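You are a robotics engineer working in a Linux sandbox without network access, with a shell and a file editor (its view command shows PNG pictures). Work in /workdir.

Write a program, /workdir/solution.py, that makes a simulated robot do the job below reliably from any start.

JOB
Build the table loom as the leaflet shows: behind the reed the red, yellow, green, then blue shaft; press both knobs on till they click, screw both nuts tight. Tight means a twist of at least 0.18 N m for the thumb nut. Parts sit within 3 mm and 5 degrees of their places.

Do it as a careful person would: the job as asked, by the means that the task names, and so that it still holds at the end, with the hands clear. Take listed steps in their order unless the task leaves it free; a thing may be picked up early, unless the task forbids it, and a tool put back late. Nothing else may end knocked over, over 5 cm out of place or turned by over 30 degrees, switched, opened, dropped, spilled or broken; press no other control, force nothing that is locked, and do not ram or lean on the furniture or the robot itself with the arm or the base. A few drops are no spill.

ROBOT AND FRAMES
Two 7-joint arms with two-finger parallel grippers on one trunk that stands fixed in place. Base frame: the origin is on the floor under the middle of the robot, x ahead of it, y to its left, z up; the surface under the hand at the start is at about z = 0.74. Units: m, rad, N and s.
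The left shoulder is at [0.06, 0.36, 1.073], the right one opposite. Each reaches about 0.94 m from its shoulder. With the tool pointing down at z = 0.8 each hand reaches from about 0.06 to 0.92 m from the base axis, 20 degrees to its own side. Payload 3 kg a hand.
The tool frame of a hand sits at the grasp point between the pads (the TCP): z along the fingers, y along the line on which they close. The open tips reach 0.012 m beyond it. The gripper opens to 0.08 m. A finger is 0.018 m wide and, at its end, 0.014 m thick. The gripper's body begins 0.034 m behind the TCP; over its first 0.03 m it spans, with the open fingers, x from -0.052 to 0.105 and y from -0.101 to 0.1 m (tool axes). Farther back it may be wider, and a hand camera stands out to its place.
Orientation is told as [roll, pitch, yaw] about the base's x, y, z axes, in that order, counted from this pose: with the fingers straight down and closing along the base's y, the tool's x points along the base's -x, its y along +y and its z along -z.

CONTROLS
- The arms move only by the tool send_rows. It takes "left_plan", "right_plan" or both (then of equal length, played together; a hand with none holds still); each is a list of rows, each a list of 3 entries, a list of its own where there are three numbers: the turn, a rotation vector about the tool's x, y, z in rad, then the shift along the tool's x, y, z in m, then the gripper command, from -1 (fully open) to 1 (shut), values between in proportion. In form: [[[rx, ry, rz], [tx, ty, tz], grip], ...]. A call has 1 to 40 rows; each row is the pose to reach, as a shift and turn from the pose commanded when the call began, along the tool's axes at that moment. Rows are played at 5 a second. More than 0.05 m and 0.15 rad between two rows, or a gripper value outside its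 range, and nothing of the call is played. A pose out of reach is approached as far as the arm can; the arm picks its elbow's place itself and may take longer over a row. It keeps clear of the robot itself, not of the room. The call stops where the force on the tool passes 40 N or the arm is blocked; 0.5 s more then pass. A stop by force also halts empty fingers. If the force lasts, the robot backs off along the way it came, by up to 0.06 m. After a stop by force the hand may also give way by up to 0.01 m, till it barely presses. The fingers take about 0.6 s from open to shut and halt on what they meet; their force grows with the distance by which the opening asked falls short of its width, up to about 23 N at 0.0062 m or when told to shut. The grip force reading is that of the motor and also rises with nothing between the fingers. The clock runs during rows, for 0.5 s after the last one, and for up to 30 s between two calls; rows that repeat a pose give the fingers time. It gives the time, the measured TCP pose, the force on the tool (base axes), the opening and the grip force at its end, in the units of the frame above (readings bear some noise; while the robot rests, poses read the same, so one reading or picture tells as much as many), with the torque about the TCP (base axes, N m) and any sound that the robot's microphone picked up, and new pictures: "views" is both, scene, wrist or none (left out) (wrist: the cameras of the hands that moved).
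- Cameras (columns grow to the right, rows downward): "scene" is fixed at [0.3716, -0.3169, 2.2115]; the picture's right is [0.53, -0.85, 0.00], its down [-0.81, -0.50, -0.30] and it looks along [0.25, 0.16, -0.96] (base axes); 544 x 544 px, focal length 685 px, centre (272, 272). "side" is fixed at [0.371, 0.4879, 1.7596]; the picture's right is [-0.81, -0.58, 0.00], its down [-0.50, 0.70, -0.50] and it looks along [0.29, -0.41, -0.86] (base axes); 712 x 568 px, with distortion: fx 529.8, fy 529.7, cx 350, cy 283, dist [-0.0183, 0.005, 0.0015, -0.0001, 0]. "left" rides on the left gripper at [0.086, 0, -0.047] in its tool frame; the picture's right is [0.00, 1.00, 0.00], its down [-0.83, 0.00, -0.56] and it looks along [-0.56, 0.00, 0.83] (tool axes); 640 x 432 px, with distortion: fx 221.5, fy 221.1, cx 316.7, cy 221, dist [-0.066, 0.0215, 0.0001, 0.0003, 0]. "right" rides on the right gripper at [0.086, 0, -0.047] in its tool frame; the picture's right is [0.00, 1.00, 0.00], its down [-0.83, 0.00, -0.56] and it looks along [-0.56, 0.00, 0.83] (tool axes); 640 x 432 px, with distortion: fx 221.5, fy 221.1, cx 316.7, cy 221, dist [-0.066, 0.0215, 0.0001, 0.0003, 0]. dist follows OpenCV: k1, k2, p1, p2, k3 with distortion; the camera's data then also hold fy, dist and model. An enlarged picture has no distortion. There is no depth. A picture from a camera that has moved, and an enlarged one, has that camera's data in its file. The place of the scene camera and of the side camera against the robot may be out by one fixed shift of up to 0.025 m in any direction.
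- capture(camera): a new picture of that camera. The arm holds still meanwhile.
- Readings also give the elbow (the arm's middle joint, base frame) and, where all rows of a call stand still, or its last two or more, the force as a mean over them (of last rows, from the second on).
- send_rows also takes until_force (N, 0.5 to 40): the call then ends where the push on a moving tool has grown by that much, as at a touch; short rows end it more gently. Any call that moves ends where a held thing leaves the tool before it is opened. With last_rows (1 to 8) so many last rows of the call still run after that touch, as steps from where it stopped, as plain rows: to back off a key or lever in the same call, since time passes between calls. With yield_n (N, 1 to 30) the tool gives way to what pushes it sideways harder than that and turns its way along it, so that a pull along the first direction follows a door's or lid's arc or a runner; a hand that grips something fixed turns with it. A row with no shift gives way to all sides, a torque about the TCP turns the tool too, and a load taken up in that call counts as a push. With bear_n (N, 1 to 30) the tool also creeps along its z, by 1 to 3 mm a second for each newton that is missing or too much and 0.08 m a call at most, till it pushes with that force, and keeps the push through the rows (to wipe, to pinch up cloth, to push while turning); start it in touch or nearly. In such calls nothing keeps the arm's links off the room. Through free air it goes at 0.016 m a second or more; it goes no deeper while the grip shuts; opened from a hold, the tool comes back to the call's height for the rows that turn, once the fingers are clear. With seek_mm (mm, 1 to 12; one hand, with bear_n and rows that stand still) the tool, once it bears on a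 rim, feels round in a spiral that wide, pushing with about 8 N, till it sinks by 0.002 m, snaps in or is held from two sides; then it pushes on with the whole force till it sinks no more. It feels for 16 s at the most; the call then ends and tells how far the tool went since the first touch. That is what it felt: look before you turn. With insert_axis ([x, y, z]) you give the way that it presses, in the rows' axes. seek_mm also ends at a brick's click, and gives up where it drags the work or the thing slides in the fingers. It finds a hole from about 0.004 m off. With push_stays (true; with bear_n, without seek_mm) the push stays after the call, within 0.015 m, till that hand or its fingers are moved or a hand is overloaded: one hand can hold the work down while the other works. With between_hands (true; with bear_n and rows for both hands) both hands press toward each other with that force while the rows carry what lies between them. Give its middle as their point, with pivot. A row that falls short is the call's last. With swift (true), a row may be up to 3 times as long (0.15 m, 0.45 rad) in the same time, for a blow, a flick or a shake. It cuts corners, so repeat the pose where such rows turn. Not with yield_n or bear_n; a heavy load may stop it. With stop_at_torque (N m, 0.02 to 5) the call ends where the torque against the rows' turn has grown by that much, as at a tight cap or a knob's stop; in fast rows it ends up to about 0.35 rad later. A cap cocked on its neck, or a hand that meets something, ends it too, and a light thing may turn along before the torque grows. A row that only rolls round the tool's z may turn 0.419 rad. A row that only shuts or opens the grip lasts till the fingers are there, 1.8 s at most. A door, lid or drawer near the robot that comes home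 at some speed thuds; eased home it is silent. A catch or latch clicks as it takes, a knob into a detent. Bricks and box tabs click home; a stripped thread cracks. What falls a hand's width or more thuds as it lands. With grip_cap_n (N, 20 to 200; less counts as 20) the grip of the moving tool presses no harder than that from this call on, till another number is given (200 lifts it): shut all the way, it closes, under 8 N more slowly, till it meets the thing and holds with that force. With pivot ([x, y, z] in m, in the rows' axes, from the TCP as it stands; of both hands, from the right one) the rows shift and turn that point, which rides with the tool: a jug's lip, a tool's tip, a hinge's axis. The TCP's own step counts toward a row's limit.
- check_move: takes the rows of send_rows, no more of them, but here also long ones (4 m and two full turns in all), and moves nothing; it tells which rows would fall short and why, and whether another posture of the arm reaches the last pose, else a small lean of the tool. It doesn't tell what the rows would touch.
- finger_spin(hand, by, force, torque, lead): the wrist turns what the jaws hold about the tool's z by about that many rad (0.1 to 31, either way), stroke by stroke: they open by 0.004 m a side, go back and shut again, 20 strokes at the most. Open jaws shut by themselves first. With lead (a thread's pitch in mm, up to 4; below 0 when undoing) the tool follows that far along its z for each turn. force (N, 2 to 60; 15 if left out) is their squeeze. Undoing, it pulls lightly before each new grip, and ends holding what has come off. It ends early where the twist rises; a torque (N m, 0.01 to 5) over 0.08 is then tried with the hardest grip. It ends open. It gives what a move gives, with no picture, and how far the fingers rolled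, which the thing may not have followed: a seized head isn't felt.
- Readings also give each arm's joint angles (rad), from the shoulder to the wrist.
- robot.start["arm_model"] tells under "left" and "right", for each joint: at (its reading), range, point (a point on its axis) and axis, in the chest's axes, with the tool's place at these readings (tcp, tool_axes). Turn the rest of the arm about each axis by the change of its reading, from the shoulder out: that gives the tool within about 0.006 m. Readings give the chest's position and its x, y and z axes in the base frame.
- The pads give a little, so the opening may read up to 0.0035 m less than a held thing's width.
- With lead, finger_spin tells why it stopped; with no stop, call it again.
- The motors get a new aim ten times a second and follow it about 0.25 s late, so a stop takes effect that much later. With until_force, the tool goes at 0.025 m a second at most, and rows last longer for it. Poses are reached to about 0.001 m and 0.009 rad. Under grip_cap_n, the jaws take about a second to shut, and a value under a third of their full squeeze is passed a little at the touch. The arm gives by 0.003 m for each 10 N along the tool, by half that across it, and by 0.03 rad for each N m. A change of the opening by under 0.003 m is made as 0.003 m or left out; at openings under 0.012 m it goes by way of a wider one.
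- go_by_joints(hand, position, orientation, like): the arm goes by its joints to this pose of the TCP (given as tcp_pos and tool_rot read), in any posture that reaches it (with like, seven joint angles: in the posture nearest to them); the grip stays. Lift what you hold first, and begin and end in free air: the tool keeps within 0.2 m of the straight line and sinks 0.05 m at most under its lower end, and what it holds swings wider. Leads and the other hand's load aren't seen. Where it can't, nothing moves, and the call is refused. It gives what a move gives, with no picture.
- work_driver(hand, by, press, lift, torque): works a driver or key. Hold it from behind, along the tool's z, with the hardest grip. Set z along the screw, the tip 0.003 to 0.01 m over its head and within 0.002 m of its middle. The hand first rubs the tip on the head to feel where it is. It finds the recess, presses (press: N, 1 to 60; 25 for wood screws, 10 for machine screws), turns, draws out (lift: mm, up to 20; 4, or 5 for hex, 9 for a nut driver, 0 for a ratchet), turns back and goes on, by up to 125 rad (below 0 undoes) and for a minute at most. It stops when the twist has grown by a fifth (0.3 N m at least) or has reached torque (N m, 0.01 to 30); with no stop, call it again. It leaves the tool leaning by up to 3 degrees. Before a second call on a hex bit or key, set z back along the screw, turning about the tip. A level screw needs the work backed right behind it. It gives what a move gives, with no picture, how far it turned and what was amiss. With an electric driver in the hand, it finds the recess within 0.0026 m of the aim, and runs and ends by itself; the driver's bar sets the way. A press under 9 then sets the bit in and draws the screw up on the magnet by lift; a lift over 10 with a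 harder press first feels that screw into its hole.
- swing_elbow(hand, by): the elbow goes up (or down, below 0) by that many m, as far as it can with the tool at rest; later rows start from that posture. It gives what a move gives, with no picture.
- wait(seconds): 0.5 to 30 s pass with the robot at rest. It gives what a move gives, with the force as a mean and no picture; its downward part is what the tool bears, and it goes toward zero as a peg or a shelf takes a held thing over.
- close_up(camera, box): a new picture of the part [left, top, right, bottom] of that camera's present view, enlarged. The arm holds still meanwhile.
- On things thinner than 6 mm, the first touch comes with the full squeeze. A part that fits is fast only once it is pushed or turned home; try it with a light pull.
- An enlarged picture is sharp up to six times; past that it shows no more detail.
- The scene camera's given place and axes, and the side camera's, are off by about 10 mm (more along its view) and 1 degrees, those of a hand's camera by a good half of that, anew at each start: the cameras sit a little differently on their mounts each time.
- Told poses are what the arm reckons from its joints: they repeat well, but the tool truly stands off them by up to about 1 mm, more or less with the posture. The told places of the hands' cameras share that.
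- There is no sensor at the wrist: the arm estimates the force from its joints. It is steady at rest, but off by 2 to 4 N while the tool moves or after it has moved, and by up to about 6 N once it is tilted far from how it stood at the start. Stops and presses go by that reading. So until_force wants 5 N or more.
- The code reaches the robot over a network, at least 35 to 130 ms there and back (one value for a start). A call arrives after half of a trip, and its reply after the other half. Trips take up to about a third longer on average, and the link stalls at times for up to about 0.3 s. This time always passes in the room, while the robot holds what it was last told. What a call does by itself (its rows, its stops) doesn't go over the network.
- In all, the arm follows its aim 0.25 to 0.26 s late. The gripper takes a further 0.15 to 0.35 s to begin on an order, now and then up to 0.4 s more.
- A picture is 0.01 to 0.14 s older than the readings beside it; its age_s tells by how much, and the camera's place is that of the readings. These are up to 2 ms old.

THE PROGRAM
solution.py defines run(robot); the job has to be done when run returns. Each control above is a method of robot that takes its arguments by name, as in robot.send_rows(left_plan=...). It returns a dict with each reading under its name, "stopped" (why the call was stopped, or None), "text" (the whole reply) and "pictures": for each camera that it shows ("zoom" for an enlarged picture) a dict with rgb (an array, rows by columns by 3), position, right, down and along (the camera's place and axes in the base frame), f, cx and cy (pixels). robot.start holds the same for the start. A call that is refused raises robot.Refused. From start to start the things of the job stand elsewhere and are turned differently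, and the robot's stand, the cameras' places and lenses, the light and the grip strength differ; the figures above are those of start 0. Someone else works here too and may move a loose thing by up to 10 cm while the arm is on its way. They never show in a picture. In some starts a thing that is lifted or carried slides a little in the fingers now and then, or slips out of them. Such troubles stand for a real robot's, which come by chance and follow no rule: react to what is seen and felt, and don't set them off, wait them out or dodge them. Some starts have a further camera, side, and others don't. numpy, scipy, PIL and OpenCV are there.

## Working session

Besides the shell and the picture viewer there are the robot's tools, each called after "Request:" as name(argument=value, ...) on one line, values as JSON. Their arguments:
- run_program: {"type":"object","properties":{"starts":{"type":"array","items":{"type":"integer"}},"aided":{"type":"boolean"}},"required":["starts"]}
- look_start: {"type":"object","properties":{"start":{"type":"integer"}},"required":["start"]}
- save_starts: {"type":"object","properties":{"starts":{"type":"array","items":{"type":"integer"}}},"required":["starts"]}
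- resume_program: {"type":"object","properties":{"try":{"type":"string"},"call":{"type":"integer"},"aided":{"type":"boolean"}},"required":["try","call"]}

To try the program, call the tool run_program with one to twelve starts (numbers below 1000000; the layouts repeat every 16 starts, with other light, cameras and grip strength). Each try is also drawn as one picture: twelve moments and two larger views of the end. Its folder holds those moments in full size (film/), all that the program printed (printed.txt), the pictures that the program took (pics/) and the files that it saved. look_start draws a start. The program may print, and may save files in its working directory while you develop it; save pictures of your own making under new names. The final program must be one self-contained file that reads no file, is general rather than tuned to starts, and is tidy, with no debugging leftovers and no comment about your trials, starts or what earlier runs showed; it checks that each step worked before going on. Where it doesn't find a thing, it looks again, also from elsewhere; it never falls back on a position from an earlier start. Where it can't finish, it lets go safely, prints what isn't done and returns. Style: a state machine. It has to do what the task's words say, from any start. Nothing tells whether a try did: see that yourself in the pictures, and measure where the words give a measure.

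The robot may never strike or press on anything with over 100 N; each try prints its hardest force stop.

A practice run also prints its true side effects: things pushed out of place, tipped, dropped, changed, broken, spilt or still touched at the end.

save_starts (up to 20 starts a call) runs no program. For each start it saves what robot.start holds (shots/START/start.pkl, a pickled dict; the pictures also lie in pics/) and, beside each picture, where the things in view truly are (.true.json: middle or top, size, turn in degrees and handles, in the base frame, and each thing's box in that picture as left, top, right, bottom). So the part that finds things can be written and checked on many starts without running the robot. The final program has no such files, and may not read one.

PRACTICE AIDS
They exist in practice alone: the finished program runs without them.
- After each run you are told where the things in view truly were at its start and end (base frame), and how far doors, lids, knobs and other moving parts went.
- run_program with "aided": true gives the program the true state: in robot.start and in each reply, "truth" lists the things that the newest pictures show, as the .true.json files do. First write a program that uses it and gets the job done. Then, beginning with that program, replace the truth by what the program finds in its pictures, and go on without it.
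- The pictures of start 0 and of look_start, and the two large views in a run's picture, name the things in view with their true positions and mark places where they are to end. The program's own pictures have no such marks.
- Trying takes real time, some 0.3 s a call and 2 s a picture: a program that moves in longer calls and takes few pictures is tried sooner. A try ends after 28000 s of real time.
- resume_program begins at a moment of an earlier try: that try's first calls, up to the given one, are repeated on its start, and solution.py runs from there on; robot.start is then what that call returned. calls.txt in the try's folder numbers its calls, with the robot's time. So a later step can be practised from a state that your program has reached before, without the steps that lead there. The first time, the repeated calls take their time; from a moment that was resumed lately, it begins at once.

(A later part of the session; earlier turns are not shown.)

```bash
cd /workdir && cat src/30_view.py src/35_find.py
```

```text
# ---------------------------------------------------------------- fitting solids to pictures

NARROWING = (0.0015, 0.0008, 0.0004, 0.0003)


class View:
    """An enlarged, undistorted picture with the pose of its camera."""

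    def __init__(self, picture, mount=None):
        self.rgb = np.asarray(picture["rgb"], np.float32)
        self.tone = cv2.GaussianBlur(np.sqrt(self.rgb + 8), (0, 0), 0.7)
        self.focal = float(picture["f"])
        self.centre = np.array([picture["cx"], picture["cy"]], float) - 0.5
        self.size = np.array(self.rgb.shape[1::-1])
        axes = np.array([picture["right"], picture["down"], picture["along"]], float).T
        self.told = shift(*picture["position"])
        self.told[:3, :3] = Rotation.from_matrix(axes).as_matrix()
        self.pose = self.told if mount is None else self.told @ mount
        self.own, self.load = [], []
        self.white = np.zeros(3)

    def pixel(self, seen):
        """Where points, given in the camera's frame, fall in the picture."""
        return seen[..., :2] / np.maximum(seen[..., 2:], 1e-3) * self.focal + self.centre

    def project(self, points):
        return self.pixel(apply(inverse(self.pose), points))

    def shows(self, pixels, margin=2):
        return np.all((pixels > margin) & (pixels < self.size - 1 - margin), -1)

    def sample(self, image, pixels):
        return cv2.remap(image, pixels.astype(np.float32), None, cv2.INTER_LINEAR, borderMode=cv2.BORDER_REPLICATE)

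    def hidden(self, points, others):
        """Which points are covered by the camera's own fingers, by what they hold or by other solids."""
        covered = np.zeros(len(points), bool)
        for shape, pose in list(others) + self.own + self.load:
            back = inverse(pose)
            covered |= shape.hides(apply(back, self.pose[:3, 3]), apply(back, points), 0.0007)
        return covered


class Sight:
    """The visible edges of one solid in one view, and the contrast across each of them."""

    def __init__(self, view, shape, pose, reach, others=()):
        self.view = view
        local = inverse(view.pose) @ pose
        eye = inverse(local)[:3, 3]
        points, tangents = shape.outline(eye)
        seen = apply(local, points)
        pixels = view.pixel(seen)
        run = view.pixel(apply(local, points + 0.001 * tangents)) - pixels
        scale = view.focal / np.maximum(seen[:, 2], 1e-3)
        good = (seen[:, 2] > 0.02) & view.shows(pixels, 4) & (np.linalg.norm(run, axis=1) > 0.0002 * scale)
        good[good] = ~shape.hides(eye, points[good])
        good[good] = ~view.hidden(apply(pose, points[good]), others)
        self.points, self.tangents, self.scale = points[good], tangents[good], scale[good]
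        run = unit(run[good])
        self.normals = run[:, ::-1] * [1, -1]
        self.start = np.sum(pixels[good] * self.normals, 1)
        self.count = int(good.sum())
        self.target, self.weight = self.start.copy(), np.zeros(self.count)
        if self.count:
            self.half = int(np.clip(reach * np.percentile(self.scale, 90), 3, 90)) + 2
            steps = np.arange(-self.half - 1, self.half + 2)
            line = pixels[good][:, None] + steps[:, None] * self.normals[:, None]
            tone = sum(view.sample(view.tone, line + k * run[:, None]) for k in (-1.5, 0, 1.5)) / 3
            self.slope = np.linalg.norm(tone[:, 2:] - tone[:, :-2], axis=2) * view.shows(line[:, 1:-1])
            rim = np.pad(self.slope, ((0, 0), (1, 1)), constant_values=np.inf)
            self.peaks = (self.slope >= rim[:, 2:]) & (self.slope > rim[:, :-2])
            self.strength = np.clip((self.slope - 0.15) / (self.slope + 0.5), 0, 1)

    def across(self, local):
        return np.sum(self.view.pixel(apply(local, self.points)) * self.normals, 1)

    def choose(self, local, width):
        """Takes for each edge point the clearest step in tone within about width of where it is expected."""
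        if not self.count:
            return
        expected = self.across(local) - self.start + self.half
        spread = np.maximum(width * self.scale, 1.0)[:, None]
        near = np.exp(-0.5 * ((np.arange(2 * self.half + 1) - expected[:, None]) / spread) ** 2)
        merit = self.strength * self.peaks * near
        rows, best = np.arange(self.count), np.clip(merit.argmax(1), 1, 2 * self.half - 1)
        before, top, after = (self.slope[rows, best + k] for k in (-1, 0, 1))
        fine = np.clip(0.5 * (before - after) / np.minimum(before - 2 * top + after, -1e-6), -0.5, 0.5)
        self.target = self.start + best + fine - self.half
        self.weight = self.strength[rows, best] * (merit[rows, best] > 0.02)

    def misses(self, local):
        """How far each edge point lies from its step, in units of the expected scatter."""
        return (self.across(local) - self.target) / np.hypot(0.4, 0.00015 * self.scale)

    def agreement(self, local):
        return (self.weight > 0.1) & (np.abs(self.misses(local)) < 2.5)


def agreed_share(sights, place, numbers):
    """The share of edge points that lie on a step in tone; the long edges and those at either end count alike."""
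    agreed, counts = np.zeros((2, 3))
    for k, sight in enumerate(sights):
        if sight.count:
            group = np.where(np.abs(sight.tangents[:, 0]) > 0.7, 0, np.where(sight.points[:, 0] > 0, 1, 2))
            agreed += np.bincount(group, sight.agreement(place(numbers, k)), 3)
            counts += np.bincount(group, minlength=3)
    return float(np.sum(agreed / (counts + 4)) / max(np.sum(counts / (counts + 4)), 1.5))


def solve(sights, place, spread, start=None, widths=NARROWING):
    """Robust least squares. place(numbers, k) is the solid's pose in the camera of sight k.

    spread tells how far each number is expected from zero. A width of None keeps the chosen steps.
    Returns the numbers and their standard errors.
    """
    spread = np.asarray(spread, float)
    free = np.flatnonzero(spread)
    numbers = np.zeros(len(spread)) if start is None else np.array(start, float)
    errors = spread.copy()
    used = [k for k, sight in enumerate(sights) if sight.count]
    if not used:
        return numbers, errors

    def misses(trial):
        return np.concatenate([sights[k].misses(place(trial, k)) for k in used])

    for width in widths:
        if width:
            for k in used:
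                sights[k].choose(place(numbers, k), width)
        weight = np.concatenate([sights[k].weight for k in used])
        limit = max(1.5, (width or 0.003) / 0.0004)
        now = misses(numbers)
        slopes = np.stack([(misses(numbers + 1e-6 * np.eye(len(spread))[j]) - now) / 1e-6 for j in free], 1)
        step = np.zeros(len(free))
        for _ in range(5):
            trust = 0.1 * weight / (1 + ((now + slopes @ step) / limit) ** 2) ** 2
            normal = (slopes.T * trust) @ slopes + np.diag(spread[free] ** -2.0)
            step = -np.linalg.solve(normal, (slopes.T * trust) @ now + numbers[free] / spread[free] ** 2)
        numbers[free] += step
        errors[free] = np.sqrt(np.diag(np.linalg.inv(normal)))
    return numbers, errors


def scan(sights, place, ranges):
    """Tries a grid of numbers (ranges: the values of each) and returns those under which the edges fit best."""
    grid = np.array(list(itertools.product(*ranges)), float)
    score = np.zeros(len(grid))
    for k, sight in enumerate(sights):
        if not sight.count:
            continue
        some = slice(None, None, 1 + sight.count // 350)
        zero = sight.across(place(np.zeros(len(ranges)), k))
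        slopes = np.stack([(sight.across(place(1e-5 * e, k)) - zero) / 1e-5 for e in np.eye(len(ranges))])
        blur = max(0.8, 0.0005 * np.median(sight.scale))
        merit = (sight.strength * sight.peaks)[some].astype(np.float32)
        merit = np.minimum(cv2.GaussianBlur(merit, (0, 1), blur) * blur * 2.5, 0.8)
        merit[:, [0, -1]] = 0
        index = (grid @ slopes[:, some] + (zero - sight.start)[some] + sight.half + 0.5).astype(np.int32)
        score += merit[np.arange(len(merit)), np.clip(index, 0, 2 * sight.half)].sum(1) * some.step
    return grid[score.argmax()]


def settle(views, shape, pose, spread, others=(), pivot=(0, 0, 0)):
    """Fits a solid that may have shifted and turned about pivot by as much as spread tells, axis by axis.

    Returns its pose and how well its edges agree.
    """
    there, back = pose @ shift(*pivot), inverse(shift(*pivot))
    seen_from = [inverse(view.pose) @ there for view in views]

    def place(numbers, k):
        return seen_from[k] @ twist(numbers) @ back

    extent = np.abs(shape.corners - pivot).max(0)
    spans = spread * np.r_[1, 1, 1, np.maximum(np.roll(extent, 1), np.roll(extent, 2))]
    steps = np.where((spans >= np.sort(spans)[-3]) & (spans > 0.0012), np.minimum(np.ceil(spans / 0.0007), 8), 0)
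    ranges = [np.arange(-count, count + 1) * most / max(count, 1) for count, most in zip(steps, spread)]
    numbers = scan([Sight(view, shape, pose, 1.8 * spans.max(), others) for view in views], place, ranges)
    sights = [Sight(view, shape, there @ twist(numbers) @ back, 0.004, others) for view in views]
    numbers, _ = solve(sights, place, spread, numbers, np.minimum(NARROWING, max(spread[:3])))
    return there @ twist(numbers) @ back, agreed_share(sights, place, numbers)


def standing(shape, play):
    """The spread of a solid that stands on the table within play of where it is expected."""
    lever = np.abs(shape.bounds[:, :2]).max()
    return np.array([play, play, 0.001, 0.002, 0.002, min(0.05, 0.7 * play / lever) * (lever > 0.02)])


def calibrate(views, shape, pose):
    """Finds how a hand's camera sits on its mount, from several views of one solid. Returns mount, pose, merit."""
    sights = []
    for view in views:
        local = inverse(view.told) @ pose

        def alone(numbers, _):
            return local @ twist(numbers)

        across, rise, yaws = np.arange(-18, 18.1, 1.2) * MM, np.arange(-12, 13, 3) * MM, np.arange(-3, 4) * 0.5 * DEG
        numbers = scan([Sight(view, shape, pose, 0.03)], alone, [across, across, rise, [0], [0], yaws])
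        for _ in range(2):
            sight = Sight(view, shape, pose @ twist(numbers), 0.005)
            numbers, _ = solve([sight], alone, [0.01] * 3 + [0.02] * 3, numbers, (0.003, 0.002, 0.001, 0.0005))
        sights.append(sight)

    def place(numbers, k):
        return inverse(views[k].told @ twist(numbers[:6])) @ pose @ twist(numbers[6:])

    spread = [0.006] * 3 + [0.01] * 3 + [0.01, 0.01, 0.0005, 0.0005, 0.0005, 0.02]
    numbers, _ = solve(sights, place, spread, widths=(None, None, None, 0.001, 0.0005, 0.0003))
    worst = min(sight.agreement(place(numbers, k)).mean() if sight.count else 0 for k, sight in enumerate(sights))
    return twist(numbers[:6]), pose @ twist(numbers[6:]), worst


# ---------------------------------------------------------------- finding the parts

TABLE_Z = 0.74
FARTHEST = 1.0
GRAIN = 0.002
# Colours as warmth, greenness and lightness against the table top, with their scatter.
PAINTS = {
    "table": ((0.0, 0.0, -0.05), (0.10, 0.05, 0.30)),
    "pine": ((0.68, 0.07, 0.43), (0.30, 0.10, 0.27)),
    "cherry": ((1.08, -0.01, 0.10), (0.25, 0.10, 0.27)),
    "walnut": ((0.88, -0.03, -0.16), (0.25, 0.10, 0.27)),
    "cream": ((0.37, 0.02, 0.60), (0.15, 0.08, 0.22)),
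    "black": ((0.26, -0.02, -0.30), (0.07, 0.05, 0.40)),
    "brass": ((1.05, 0.20, 0.15), (0.40, 0.11, 0.50)),
    "red": ((1.20, -0.40, -0.15), (0.35, 0.15, 0.35)),
    "yellow": ((1.25, 0.36, 0.30), (0.35, 0.12, 0.35)),
    "green": ((0.30, 0.40, -0.13), (0.25, 0.15, 0.35)),
    "blue": ((-0.55, -0.16, -0.10), (0.20, 0.10, 0.35)),
}


class Kind:
    """A sort of part: its solid, its colour, and the face (in mm) that it shows from above."""

    def __init__(self, shape, paint, face, rest=0, count=1, flips=False):
        self.shape, self.paint, self.count, self.flips = SHAPES[shape], paint, count, flips
        self.form = shape
        self.rest = TABLE_Z + rest * MM
        length, width, self.height = np.array(face) * MM
        self.round = length == width
        if self.round:
            angle = np.linspace(0, 2 * np.pi, 20, endpoint=False)
            self.normals = np.c_[np.cos(angle), np.sin(angle)]
            self.rim, self.weights = self.normals * length / 2, np.full(20, 1.5 / 20)
            self.inside, self.beyond = self.rim * 0.68, self.rim + self.normals * 0.009
        else:
            sides = [(x * length, s * width / 2) for s in (-1, 1) for x in np.linspace(-0.47, 0.47, 14)]
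            ends = [(s * length / 2, y * width) for s in (-1, 1) for y in (-0.25, 0, 0.25)]
            self.rim, self.normals = np.array(sides + ends), np.array([(0, 1)] * 28 + [(1, 0)] * 6)
            self.weights = np.array([1 / 28] * 28 + [0.5 / 6] * 6)
            aside = max(0.2 * width, width / 2 - 0.045)
            self.inside = np.array([(x * length, s * aside) for x in np.linspace(-0.46, 0.46, 12) for s in (-1, 1)])
            self.beyond = np.array([(s * (length / 2 + 0.008), 0) for s in (-1, 1)])
        self.margin = np.abs(self.rim).max() * 1.5 + 0.012


SHAFT_ORDER = ("red", "yellow", "green", "blue")
KINDS = {
    "base": Kind("base", "walnut", (270, 324, 26), flips=True),
    "side": Kind("side", "pine", (300, 16, 100), count=2),
    "post": Kind("post", "pine", (106, 22, 166), count=2, flips=True),
    "reed": Kind("reed", "pine", (170, 8, 135), rest=5),
    **{paint + " shaft": Kind("shaft", paint, (166, 6, 105), rest=5) for paint in SHAFT_ORDER},
    "cloth roller": Kind("roller", "blue", (140, 31, 0), rest=21, flips=True),
    "warp roller": Kind("roller", "cream", (140, 31, 0), rest=21, flips=True),
    "beam": Kind("beam", "cherry", (268, 16, 26), count=2),
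    "castle top": Kind("top", "cherry", (212, 44, 16)),
    "reed cap": Kind("cap", "cherry", (190, 22, 24)),
    "knob": Kind("knob", "black", (33, 33, 23), count=2),
    "nut": Kind("nut", "brass", (25.4, 25.4, 16), count=2),
}


def colours(rgb):
    log = np.log(rgb + 6)
    return np.stack([log[..., 0] - log[..., 2], log[..., 1] - (log[..., 0] + log[..., 2]) / 2, log.mean(-1)], -1)


def likeness(view, paint, rgb):
    middle, scatter = np.array(PAINTS[paint])
    return np.exp(-0.5 * np.sum(((colours(rgb) - view.white - middle) / scatter) ** 2, -1))


def plan_view(view, image, bounds, z, grain=GRAIN):
    """The picture laid on a level plane; rows run along x and columns along y. Also tells what is covered."""
    xs, ys = (np.arange(low, high, grain) for low, high in np.transpose(bounds))
    pixels = view.project(np.stack(np.meshgrid(xs, ys, [z], indexing="ij"), -1)[:, :, 0])
    return view.sample(image, np.clip(pixels, -9, 9999)), view.shows(pixels)


def bare(views, bounds, z, grain=GRAIN):
    """Where some picture looks through the level z onto the bare table."""
    maps = []
    for view in views:
        table = cv2.erode((likeness(view, "table", view.tone ** 2 - 8) > 0.3).astype(np.uint8), np.ones((5, 5)))
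        table, covered = plan_view(view, table, bounds, z, grain)
        maps.append((table > 0) & covered)
    return np.any(maps, 0)


def propose(view, kind, wide, room, most=4):
    """Upright poses at which the picture shows something like the kind's top face, within the room of a map."""
    tone, covered = plan_view(view, view.tone, wide, kind.rest + kind.height)
    paint = np.minimum(1.6 * likeness(view, kind.paint, tone ** 2 - 8), 1) * covered * room - 0.5 * ~room
    tone = cv2.GaussianBlur(tone, (0, 0), 0.6)
    slopes = np.stack(np.gradient(tone, axis=(0, 1)), -1) * covered[..., None, None]
    seeds = cv2.dilate((paint > 0.3).astype(np.uint8), np.ones((7, 7) if kind.round else (1, 1)))
    rim = int(kind.margin / GRAIN)
    seeds = np.argwhere(seeds[rim:-rim, rim:-rim]) + rim
    if not len(seeds):
        return []
    yaws = np.zeros(1) if kind.round else np.arange(0, np.pi, min(0.06, 0.003 / np.abs(kind.rim).max()))
    turns = np.array([[np.cos(yaws), np.sin(yaws)], [-np.sin(yaws), np.cos(yaws)]]).transpose(2, 0, 1)
    columns = paint.shape[1]

    def offsets(points):
        return np.rint(points @ turns / GRAIN).astype(int) @ [columns, 1]

    spots, paint = seeds @ [columns, 1], paint.ravel().astype(np.float32)
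    rough = sum(paint[spots[:, None] + column] for column in offsets(kind.inside[::3]).T).ravel()
    keep = np.argpartition(-rough, min(len(rough) - 1, 30000))[:30000]
    spot, yaw = spots[keep // len(yaws), None], keep % len(yaws)
    step = slopes.reshape(-1, 3, 2)[spot + offsets(kind.rim)[yaw]]
    step = np.linalg.norm(np.einsum("npcd,npd->npc", step, (kind.normals @ turns)[yaw]), axis=2)
    score = paint[spot + offsets(kind.inside)[yaw]].mean(1) - 0.5 * paint[spot + offsets(kind.beyond)[yaw]].clip(0).mean(1)
    score = score + step / (step + 0.5) @ kind.weights
    places = wide[0] + seeds[keep // len(yaws)] * GRAIN
    found = []
    while len(found) < most and score.max() > 0.6:
        best = score.argmax()
        found.append((score[best], upright(*places[best], kind.rest, yaws[yaw[best]])))
        score[np.linalg.norm(places - places[best], axis=1) < 0.012] = 0
    return found


def tinted(view, paint):
    """The view with no other steps in tone than those at the border of a paint."""
    mask = copy.copy(view)
    mask.tone = np.dstack([2 * np.minimum(5 * likeness(view, paint, view.tone ** 2 - 8), 1)] * 3).astype(np.float32)
    return mask


def spots(view, kind, pose, flat, others):
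    """The colours that a view shows at points on the level of a part's top face; covered ones are left out."""
    points = apply(pose, np.c_[flat, np.full(len(flat), kind.height)])
    pixels = view.project(points)
    seen = view.shows(pixels) & ~view.hidden(points, others)
    return view.sample(view.rgb, pixels[None])[0, seen]


def painted(view, kind, pose, others=()):
    """How much of a part's top face is in view at pose, and how well that has its colour and ends where it should."""
    inside = spots(view, kind, pose, kind.inside, others)
    if not len(inside):
        return 0.0, 0.0
    match = np.minimum(5 * likeness(view, kind.paint, inside), 1).mean()
    if kind.round:
        beyond = spots(view, kind, pose, kind.beyond, list(others) + [(kind.shape, pose)])
        contrast = np.linalg.norm(colours(beyond) - np.median(colours(inside), 0), axis=1)
        match *= (np.minimum(contrast / 0.25, 1) ** 2).mean() if len(beyond) else 0.5
    if kind.form == "roller":
        long_end = spots(view, kind, pose, [(0.132, y) for y in np.linspace(-0.008, 0.008, 17)], others)
        match *= np.clip(np.ptp(colours(long_end)[:, 2]) / 0.5, 0.6, 1) if len(long_end) else 0.8
    return len(inside) / len(kind.inside), match


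def locate(views, kind, pose, others=(), play=0.005):
    """Fits a part, by its coloured piece first if it has one. Returns its pose and a merit from 0 to 1."""
    shares = []
    if kind.form in MARKS:
        mark = MARKS[kind.form]
        pose, agreed = settle([tinted(view, kind.paint) for view in views], mark, pose, standing(mark, play), others)
        play, shares = min(play, 0.002), [agreed]
    pose, agreed = settle(views, kind.shape, pose, standing(kind.shape, play), others)
    return pose, np.mean(shares + [agreed]) * max(painted(view, kind, pose, others) for view in views)[1]


def weigh(views, kind, pose, others):
    """Fits a proposal in the two views that show it best. Returns its merit, from 0 to 1, and its pose."""
    def worth(view):
        sight_line = pose[:3, 3] - view.pose[:3, 3]
        return painted(view, kind, pose, others)[0] ** 2 * view.focal * -sight_line[2] / (sight_line @ sight_line)

    worths = np.array([worth(view) for view in views])
    chosen = [views[k] for k in np.argsort(-worths)[:2] if worths[k] > 0.4 * worths.max()]
    best = 0.0, pose
    for flip in (0, np.pi)[:1 + kind.flips]:
        fits = [locate([view], kind, pose @ turn(z=flip), others, 0.008) for view in chosen]
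        merits = [merit * min(1, 0.4 + painted(view, kind, at, others)[0]) for view, (at, merit) in zip(chosen, fits)]
        if merits and np.mean(merits) > best[0]:
            best = np.mean(merits), fits[int(np.argmax(merits))][0]
    return best


def footprint(shape, pose, origin, grain=GRAIN):
    """The outline of a solid from above, in the cells of a plan view."""
    return cv2.convexHull(np.rint((apply(pose, shape.corners)[:, 1::-1] - origin[::-1]) / grain).astype(np.int32))


def candidates(views, kind, bounds, others=()):
    """All likely poses of a kind with their merits, best first."""
    wide = np.array(bounds) + [[-kind.margin], [kind.margin]]
    levels = {"post": (0.05, 0.5, 0.95), "side": (0.1, 0.6)}.get(kind.form, (0.95,))
    room = np.ones(plan_view(views[0], views[0].tone, wide, 0)[1].shape, np.uint8)
    for level in levels:
        room[bare(views, wide, kind.rest + level * kind.height)] = 0
    for shape, pose in others:
        if shape is not STANDS.get(kind.form):
            cv2.fillConvexPoly(room, footprint(shape, pose, wide[0]), 0)
    proposals = sorted((p for view in views for p in propose(view, kind, wide, room > 0)), key=lambda p: -p[0])
    tried = []
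    for score, pose in proposals:
        if len(tried) < 3 + 2 * kind.count and all(apart(pose, known)[0] > 0.008 for known in tried):
            tried.append(pose)
    return sorted((weigh(views, kind, pose, others) for pose in tried), key=lambda c: -c[0])


def rough_place(views, kind, bounds):
    """Where the views on the whole put a large part, however their cameras sit; None if they show none."""
    wide = np.array(bounds) + [[-kind.margin], [kind.margin]]
    room = np.ones(plan_view(views[0], views[0].tone, wide, 0)[1].shape, bool)
    found = sorted((p for view in views for p in propose(view, kind, wide, room, 1)), key=lambda p: -p[0])
    if not found:
        return None
    best = found[0][1]
    alike = np.array([(*pose[:2, 3], wrap(yaw_of(pose) - yaw_of(best), np.pi)) for _, pose in found])
    x, y, yaw = alike[np.all(np.abs(alike - alike[0]) < (0.03, 0.03, 0.06), 1)].mean(0)
    return upright(x, y, kind.rest, yaw_of(best) + yaw)


def table_white(view):
    """The colour of the table top, which is the bluest large thing under the camera."""
    below = view.pose[:2, 3]
    rgb, covered = plan_view(view, view.rgb, [below + (0.03, -0.45), below + (0.45, 0.45)], TABLE_Z, 0.01)
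    found = colours(rgb[covered])
    return np.median(found[found[:, 0] < np.percentile(found[:, 0], 40)], 0)


def table_bounds(views):
    """The near and far corner of the table top, as far as the hands can work on it."""
    area, grain = np.array([(0.2, -1.3), (FARTHEST, 1.3)]), 0.004
    top = cv2.morphologyEx(bare(views, area, TABLE_Z, grain).astype(np.uint8), cv2.MORPH_OPEN, np.ones((3, 3)))
    _, labels, sizes, _ = cv2.connectedComponentsWithStats(cv2.dilate(top, np.ones((9, 9))))
    top = (top > 0) & (labels == 1 + sizes[1:, cv2.CC_STAT_AREA].argmax())
    front = int(np.median(top.argmax(0)[top.any(0)]))
    strip = np.flatnonzero(top[front:front + 25].mean(0) > 0.4)
    return area[0] + grain * np.array([(front, strip[0]), (np.flatnonzero(top.any(1))[-1], strip[-1])])
```

```bash
cd /workdir && cat src/40_arm.py src/50_bench.py
```

```text
# ---------------------------------------------------------------- the arms

FINGERS_DOWN = np.diag([-1.0, 1.0, -1.0, 1.0])
FULL_OPEN = 0.08
SHUT = 0.0
WRIST_BACK, WRIST_ASIDE, WRIST_REACH = 0.207, 0.088, 0.715
UPPER_ARM, FOREARM = 0.327, 0.393
FINGER = [(18, 13.5, (-6, 12)), (19, 17, (-11, -6)), (20, 21, (-18, -11)), (22, 26, (-34, -18))]
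HAND_BODY = [
    block(40, 202, (-107, -34)), block((-52, 0), 36, (-85, -45)), block((72, 112), 30, (-86, -49)),
    block((0, 90), 20, (-110, -70)), block(96, 96, (-170, -107)), block(130, 130, (-270, -150))]


class Setback(Exception):
    """A step did not work out; the state machine may try it again."""


def finger_boxes(opening):
    gap = opening / 2 / MM
    return [block(wide, (s * gap, s * (gap + thick)), span) for s in (-1, 1) for wide, thick, span in FINGER]


def hand_boxes(opening):
    return np.array(finger_boxes(opening) + HAND_BODY)


def tool_at(point, yaw=0.0, tilt=0.0):
    """Fingers down, turned by yaw; a positive tilt leans them towards the camera's side."""
    return upright(*point, yaw) @ FINGERS_DOWN @ turn(y=tilt)


class Arm:
    """One arm with its gripper and camera."""

    def __init__(self, robot, name):
        self.robot, self.name = robot, name
        self.sign = 1 if name == "left" else -1
        start = robot.start
        self.shoulder = np.array(start["chest position"]) + start["arm_model"][name]["point"][1]
        self.read(start)
        self.aim = self.pose
        self.opening = FULL_OPEN
        picture = start["pictures"][name]
        self.frame = np.array(picture["rgb"].shape[1::-1], float)
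        self.optics = picture["f"], np.array([picture["cx"], picture["cy"]]), picture.get("dist", (0, 0))
        self.lens = inverse(self.pose) @ View(picture).told
        self.mount, self.white = np.eye(4), np.zeros(3)
        self.home = tool_at((0.36, 0.5 * self.sign, 1.1))
        self.load, self.held, self.other = None, None, None

    def read(self, reply):
        name = self.name
        self.pose = shift(*reply[name + "_tcp_pos"])
        self.pose[:3, :3] = Rotation.from_euler("xyz", reply[name + "_tool_rot"]).as_matrix()
        self.pose = self.pose @ FINGERS_DOWN
        self.force = np.array(reply[name + "_ft_force"])
        self.torque = np.array(reply[name + "_wrist_torque"])
        self.width = reply[name + "_gripper_width"]
        self.told = reply["text"]
        return reply

    @property
    def point(self):
        return self.pose[:3, 3]

    def slack(self, pose):
        """How far a tool pose lies inside the arm's reach."""
        span = pose[:3, 3] - WRIST_BACK * pose[:3, 2] - self.shoulder
        along = span @ pose[:3, 2]
        return WRIST_REACH - np.hypot(np.sqrt(span @ span - along ** 2) - WRIST_ASIDE, along)

    def limb(self, pose):
        """Boxes round the wrist and the forearm, with the elbow up, and the pose of their frame."""
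        x, y, _ = apply(inverse(pose), self.shoulder)
        frame = pose @ turn(z=np.arctan2(y, x))
        wrist = np.array([WRIST_ASIDE, 0, -WRIST_BACK])
        span = self.shoulder - apply(frame, wrist)
        length, ahead = np.linalg.norm(span), unit(span)
        along = min(FOREARM, (length ** 2 + FOREARM ** 2 - UPPER_ARM ** 2) / (2 * length))
        to_elbow = along * ahead + np.sqrt(FOREARM ** 2 - along ** 2) * unit(UP - ahead * ahead[2])
        middles = wrist + np.outer([0, 0.25, 0.5], to_elbow @ frame[:3, :3])
        return middles[:, None] + block(100, 150, 100), frame

    def drawn_in(self, pose):
        """The pose itself or, if that is out of reach, the first one in reach on the way to the shoulder."""
        inward = unit((self.shoulder - pose[:3, 3]) * (1 - UP))
        for _ in range(8):
            pose = shift(*inward * max(0.0, -self.slack(pose))) @ pose
        return pose

    def winding(self, pose):
        """How far the last joint stands from the middle of its range, and the yaw unwound to suit."""
        span = pose[:3, 3] - WRIST_BACK * pose[:3, 2] - self.shoulder
        middle = np.arctan2(span[1], span[0]) - self.sign * 45 * DEG
        wound = wrap(np.arctan2(-pose[0, 1], pose[1, 1]) - middle)
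        return wound, middle + wound

    def between(self, a, b, step=0.04, swing=0.13):
        """Poses on the straight way from a to b, which yaw the way round that the wrist allows."""
        yaws = [self.winding(pose)[1] for pose in (a, b)]
        if apart(a, b)[1] < 30 * DEG:
            yaws[1] = yaws[0] + wrap(yaws[1] - yaws[0])
        leans = [turn(z=-yaw) @ pose for yaw, pose in zip(yaws, (a, b))]
        angle = np.hypot(yaws[1] - yaws[0], apart(*leans)[1])
        count = max(1, int(np.ceil(max(apart(a, b)[0] / step, angle / swing))))
        poses = []
        for share in np.arange(1, count + 1) / count:
            pose = turn(z=yaws[0] + share * (yaws[1] - yaws[0])) @ blend(*leans, share)
            pose[:3, 3] = a[:3, 3] + share * (b[:3, 3] - a[:3, 3])
            poses.append(pose)
        return poses

    def through(self, start, goals, **pace):
        return [pose for a, b in zip([start] + list(goals), goals) for pose in self.between(a, b, **pace)]

    def plan(self, poses):
        steps = [untwist(inverse(self.aim) @ pose) for pose in poses]
        grip = float(np.clip(1 - 2 * self.opening / FULL_OPEN, -1, 1))
        return {self.name + "_plan": [[s[3:].tolist(), s[:3].tolist(), grip] for s in steps]}

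    def play(self, poses, **options):
        """Sends poses as rows, counted from the last aim. Returns why the arm stopped, or None."""
        while poses:
            count = 1
            while count < min(40, len(poses)) and apart(self.aim, poses[count])[1] < 2.7:
                count += 1
            reply = self.read(self.robot.send_rows(**self.plan(poses[:count]), **options))
            self.other.read(reply)
            if reply["stopped"]:
                self.aim = self.pose
                return reply["stopped"]
            self.aim, poses = poses[count - 1], poses[count:]
        return None

    def go(self, *goals, step=0.04, **options):
        """Moves through free air, taking out the error that the last move left."""
        self.aim = self.pose
        poses = self.through(self.pose, goals, step=step)
        stopped = self.play(poses + poses[-1:], **options)
        if not stopped and 0.002 < apart(self.pose, goals[-1])[0] < 0.03:
            self.aim = self.pose
            stopped = self.play([goals[-1]] * 2, **options)
        return stopped

    def centre(self, point, goal):
        """Shifts the tool until a point that rides with it lies on the z axis of goal, as nearly as the arm steps."""
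        for _ in range(4):
            off = apply(inverse(goal) @ self.pose, point)[:2]
            if np.abs(off).max() < 0.0005:
                return
            self.play([shift(*goal[:3, :2] @ (-off * (np.abs(off) > 0.0003))) @ self.aim])

    def close_in(self, goal, force=10):
        """Goes the last way to a pose slowly. Returns why it stopped short, or None."""
        return self.play(self.between(self.aim, goal, step=0.005) + [goal], until_force=force)

    def jaws(self, opening, **options):
        self.opening = opening
        self.play([self.aim] * 2, **options)

    def can_pass(self, goals):
        """Asks the robot whether the arm can follow a way from where it stands."""
        self.aim = self.pose
        rows = self.through(self.pose, goals, step=0.3, swing=0.8)
        try:
            return "every row is in reach" in self.robot.check_move(**self.plan(rows))["text"]
        except self.robot.Refused:
            return False

    def look(self, points, most=5.0):
        """An enlarged picture that holds the points as far as the camera sees them."""
        focal, centre, bend = self.optics
        seen = apply(inverse(self.pose @ self.lens @ self.mount), np.asarray(points))
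        rays = np.clip(seen[:, :2] / np.maximum(seen[:, 2:], 0.01), -1.6, 1.6)
        square = np.sum(rays ** 2, 1, keepdims=True)
        pixels = rays * (1 + bend[0] * square + bend[1] * square ** 2) * focal + centre
        low, high = np.clip([pixels.min(0) - 8, pixels.max(0) + 8], 0, self.frame)
        half = self.frame / 2 * np.clip(np.max((high - low) / self.frame), 1 / most, 1)
        middle = np.clip((low + high) / 2, half, self.frame - half)
        reply = self.robot.close_up(camera=self.name, box=np.r_[middle - half, middle + half].tolist())
        view = View(reply["pictures"]["zoom"], self.mount)
        view.white = self.white
        view.own = [(Shape(finger_boxes(self.width) + HAND_BODY[:1]), self.pose)]
        if self.load:
            view.load = [(self.load.shape, self.pose @ self.held)]
        return view


# ---------------------------------------------------------------- the loom and the bench

class Seat:
    """A place in the loom, in mm in the base's frame, for a kind of part.

    depth is the way from the first possible touch to the place; hosts name the seats that carry it.
    """

    def __init__(self, name, kind, at, depth, hosts=(), yaw=0, pitch=0, drop=0):
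        self.name, self.kind, self.hosts = name, kind, hosts
        self.pose = upright(*np.array(at) * MM, yaw * DEG) @ turn(y=pitch * DEG)
        self.depth, self.drop = depth * MM, drop * MM
        self.part = None


def leaflet():
    """The steps of the leaflet in their order; the seats within one step may be filled in any order."""
    ends = (("left", -1), ("right", 1))
    sides, posts = ("left side", "right side"), ("left post", "right post")
    rollers = (("cloth", -92), ("warp", 92))
    return [
        [Seat(end + " side", "side", (113 * s, 0, 10), 16, yaw=90) for end, s in ends],
        [Seat(use + " roller", use + " roller", (0, y, 79), 36, sides) for use, y in rollers],
        [Seat(use + " knob", "knob", (123, y, 79), 19, (use + " roller",), pitch=90) for use, y in rollers],
        [Seat(end + " beam", "beam", (0, y, 94), 10, sides) for end, y in (("front", -132), ("back", 132))],
        [Seat(end + " post", "post", (87 * s, 14, 10), 16, yaw=90 * s) for end, s in ends],
        *[[Seat(paint + " shaft", paint + " shaft", (0, 24 * k - 22, 62), 114, posts)] for k, paint in enumerate(SHAFT_ORDER)],
        [Seat("castle top", "castle top", (0, 14, 176), 28, posts)],
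        [Seat(end + " nut", "nut", (91 * s, 14, 192), 12, (end + " post",)) for end, s in ends],
        [Seat("reed", "reed", (0, -58, 10), 16, drop=10.5)],
        [Seat("reed cap", "reed cap", (0, -58, 133), 12, ("reed",))],
    ]


class Part:
    """One part of the loom, loose or in its seat."""

    def __init__(self, name, pose):
        self.name, self.kind, self.pose = name, KINDS[name], pose
        self.shape = self.kind.shape
        self.seat, self.place = None, None


class Bench:
    """What is known of the table and of the things on it."""

    def __init__(self, bounds, base):
        self.bounds = bounds
        (front, right), (_, left) = bounds / MM
        self.table = Shape([block((front, 2000), (right, left), (TABLE_Z / MM - 100, TABLE_Z / MM))]), np.eye(4)
        self.base = Part("base", base)
        self.parts, self.stands = [self.base], []
        self.free = np.zeros([len(np.arange(low, high, GRAIN)) for low, high in bounds.T], bool)

    def named(self, name):
        return [part for part in self.parts if part.name == name]

    def hosts(self, seat):
        return [part for part in self.parts if part.seat and part.seat.name in seat.hosts]

    def actual(self, seat, place):
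        """Where a place in the base's frame is to be found, as the hosts of its seat stand."""
        moved = [inverse(self.base.pose) @ host.pose @ inverse(host.place) for host in self.hosts(seat)]
        if len(moved) == 2:
            mouth = apply(place, seat.depth * UP)
            touch = np.array([(host.place[0, 3], *mouth[1:]) for host in self.hosts(seat)])
            off = np.array([apply(change, point) for change, point in zip(moved, touch)]) - touch
            yaw = (off[1, 1] - off[0, 1]) / (touch[1, 0] - touch[0, 0])
            moved = [shift(*mouth + off.mean(0)) @ turn(z=yaw) @ shift(*-mouth)]
        return self.base.pose @ (moved or [np.eye(4)])[0] @ place

    def loose(self, name):
        return [part for part in self.named(name) if not part.seat]

    def solids(self, *but):
        return [(part.shape, part.pose) for part in self.parts if part not in but] + self.stands

    def room(self, *but):
        return Room(self.solids(*but) + [self.table])

    def add(self, name, pose):
        part = Part(name, pose)
        self.parts.append(part)
        stand = STANDS.get(part.kind.form)
        if stand and all(apart(pose, known)[0] > 0.02 for _, known in self.stands):
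            self.stands.append((stand, pose))
        return part

    def workplace(self):
        """Where the base is to stand: square at the table's front, beside the stands."""
        yaw = np.sign(yaw_of(self.base.pose)) * np.pi / 2
        beside = max(apply(pose, shape.corners)[:, 1].max() for shape, pose in self.stands)
        return upright(self.bounds[0, 0] + 0.095, beside + 0.19, TABLE_Z, yaw)

    def move_base(self, pose):
        """The base is found at pose, and with it all that is fitted."""
        change = pose @ inverse(self.base.pose)
        for part in self.parts:
            if part.seat or part is self.base:
                part.pose = change @ part.pose

    def cells(self, solids, margin=0.0):
        """The cells of the table's map that lie under solids, or under the hull of each group of them."""
        covered = np.zeros(self.free.shape, np.uint8)
        for group in solids:
            hull = cv2.convexHull(np.vstack([footprint(shape, pose, self.bounds[0]) for shape, pose in group]))
            cv2.fillConvexPoly(covered, hull, 1)
            cv2.polylines(covered, [hull], True, 1, 1 + 2 * int(margin / GRAIN))
        return covered > 0
```

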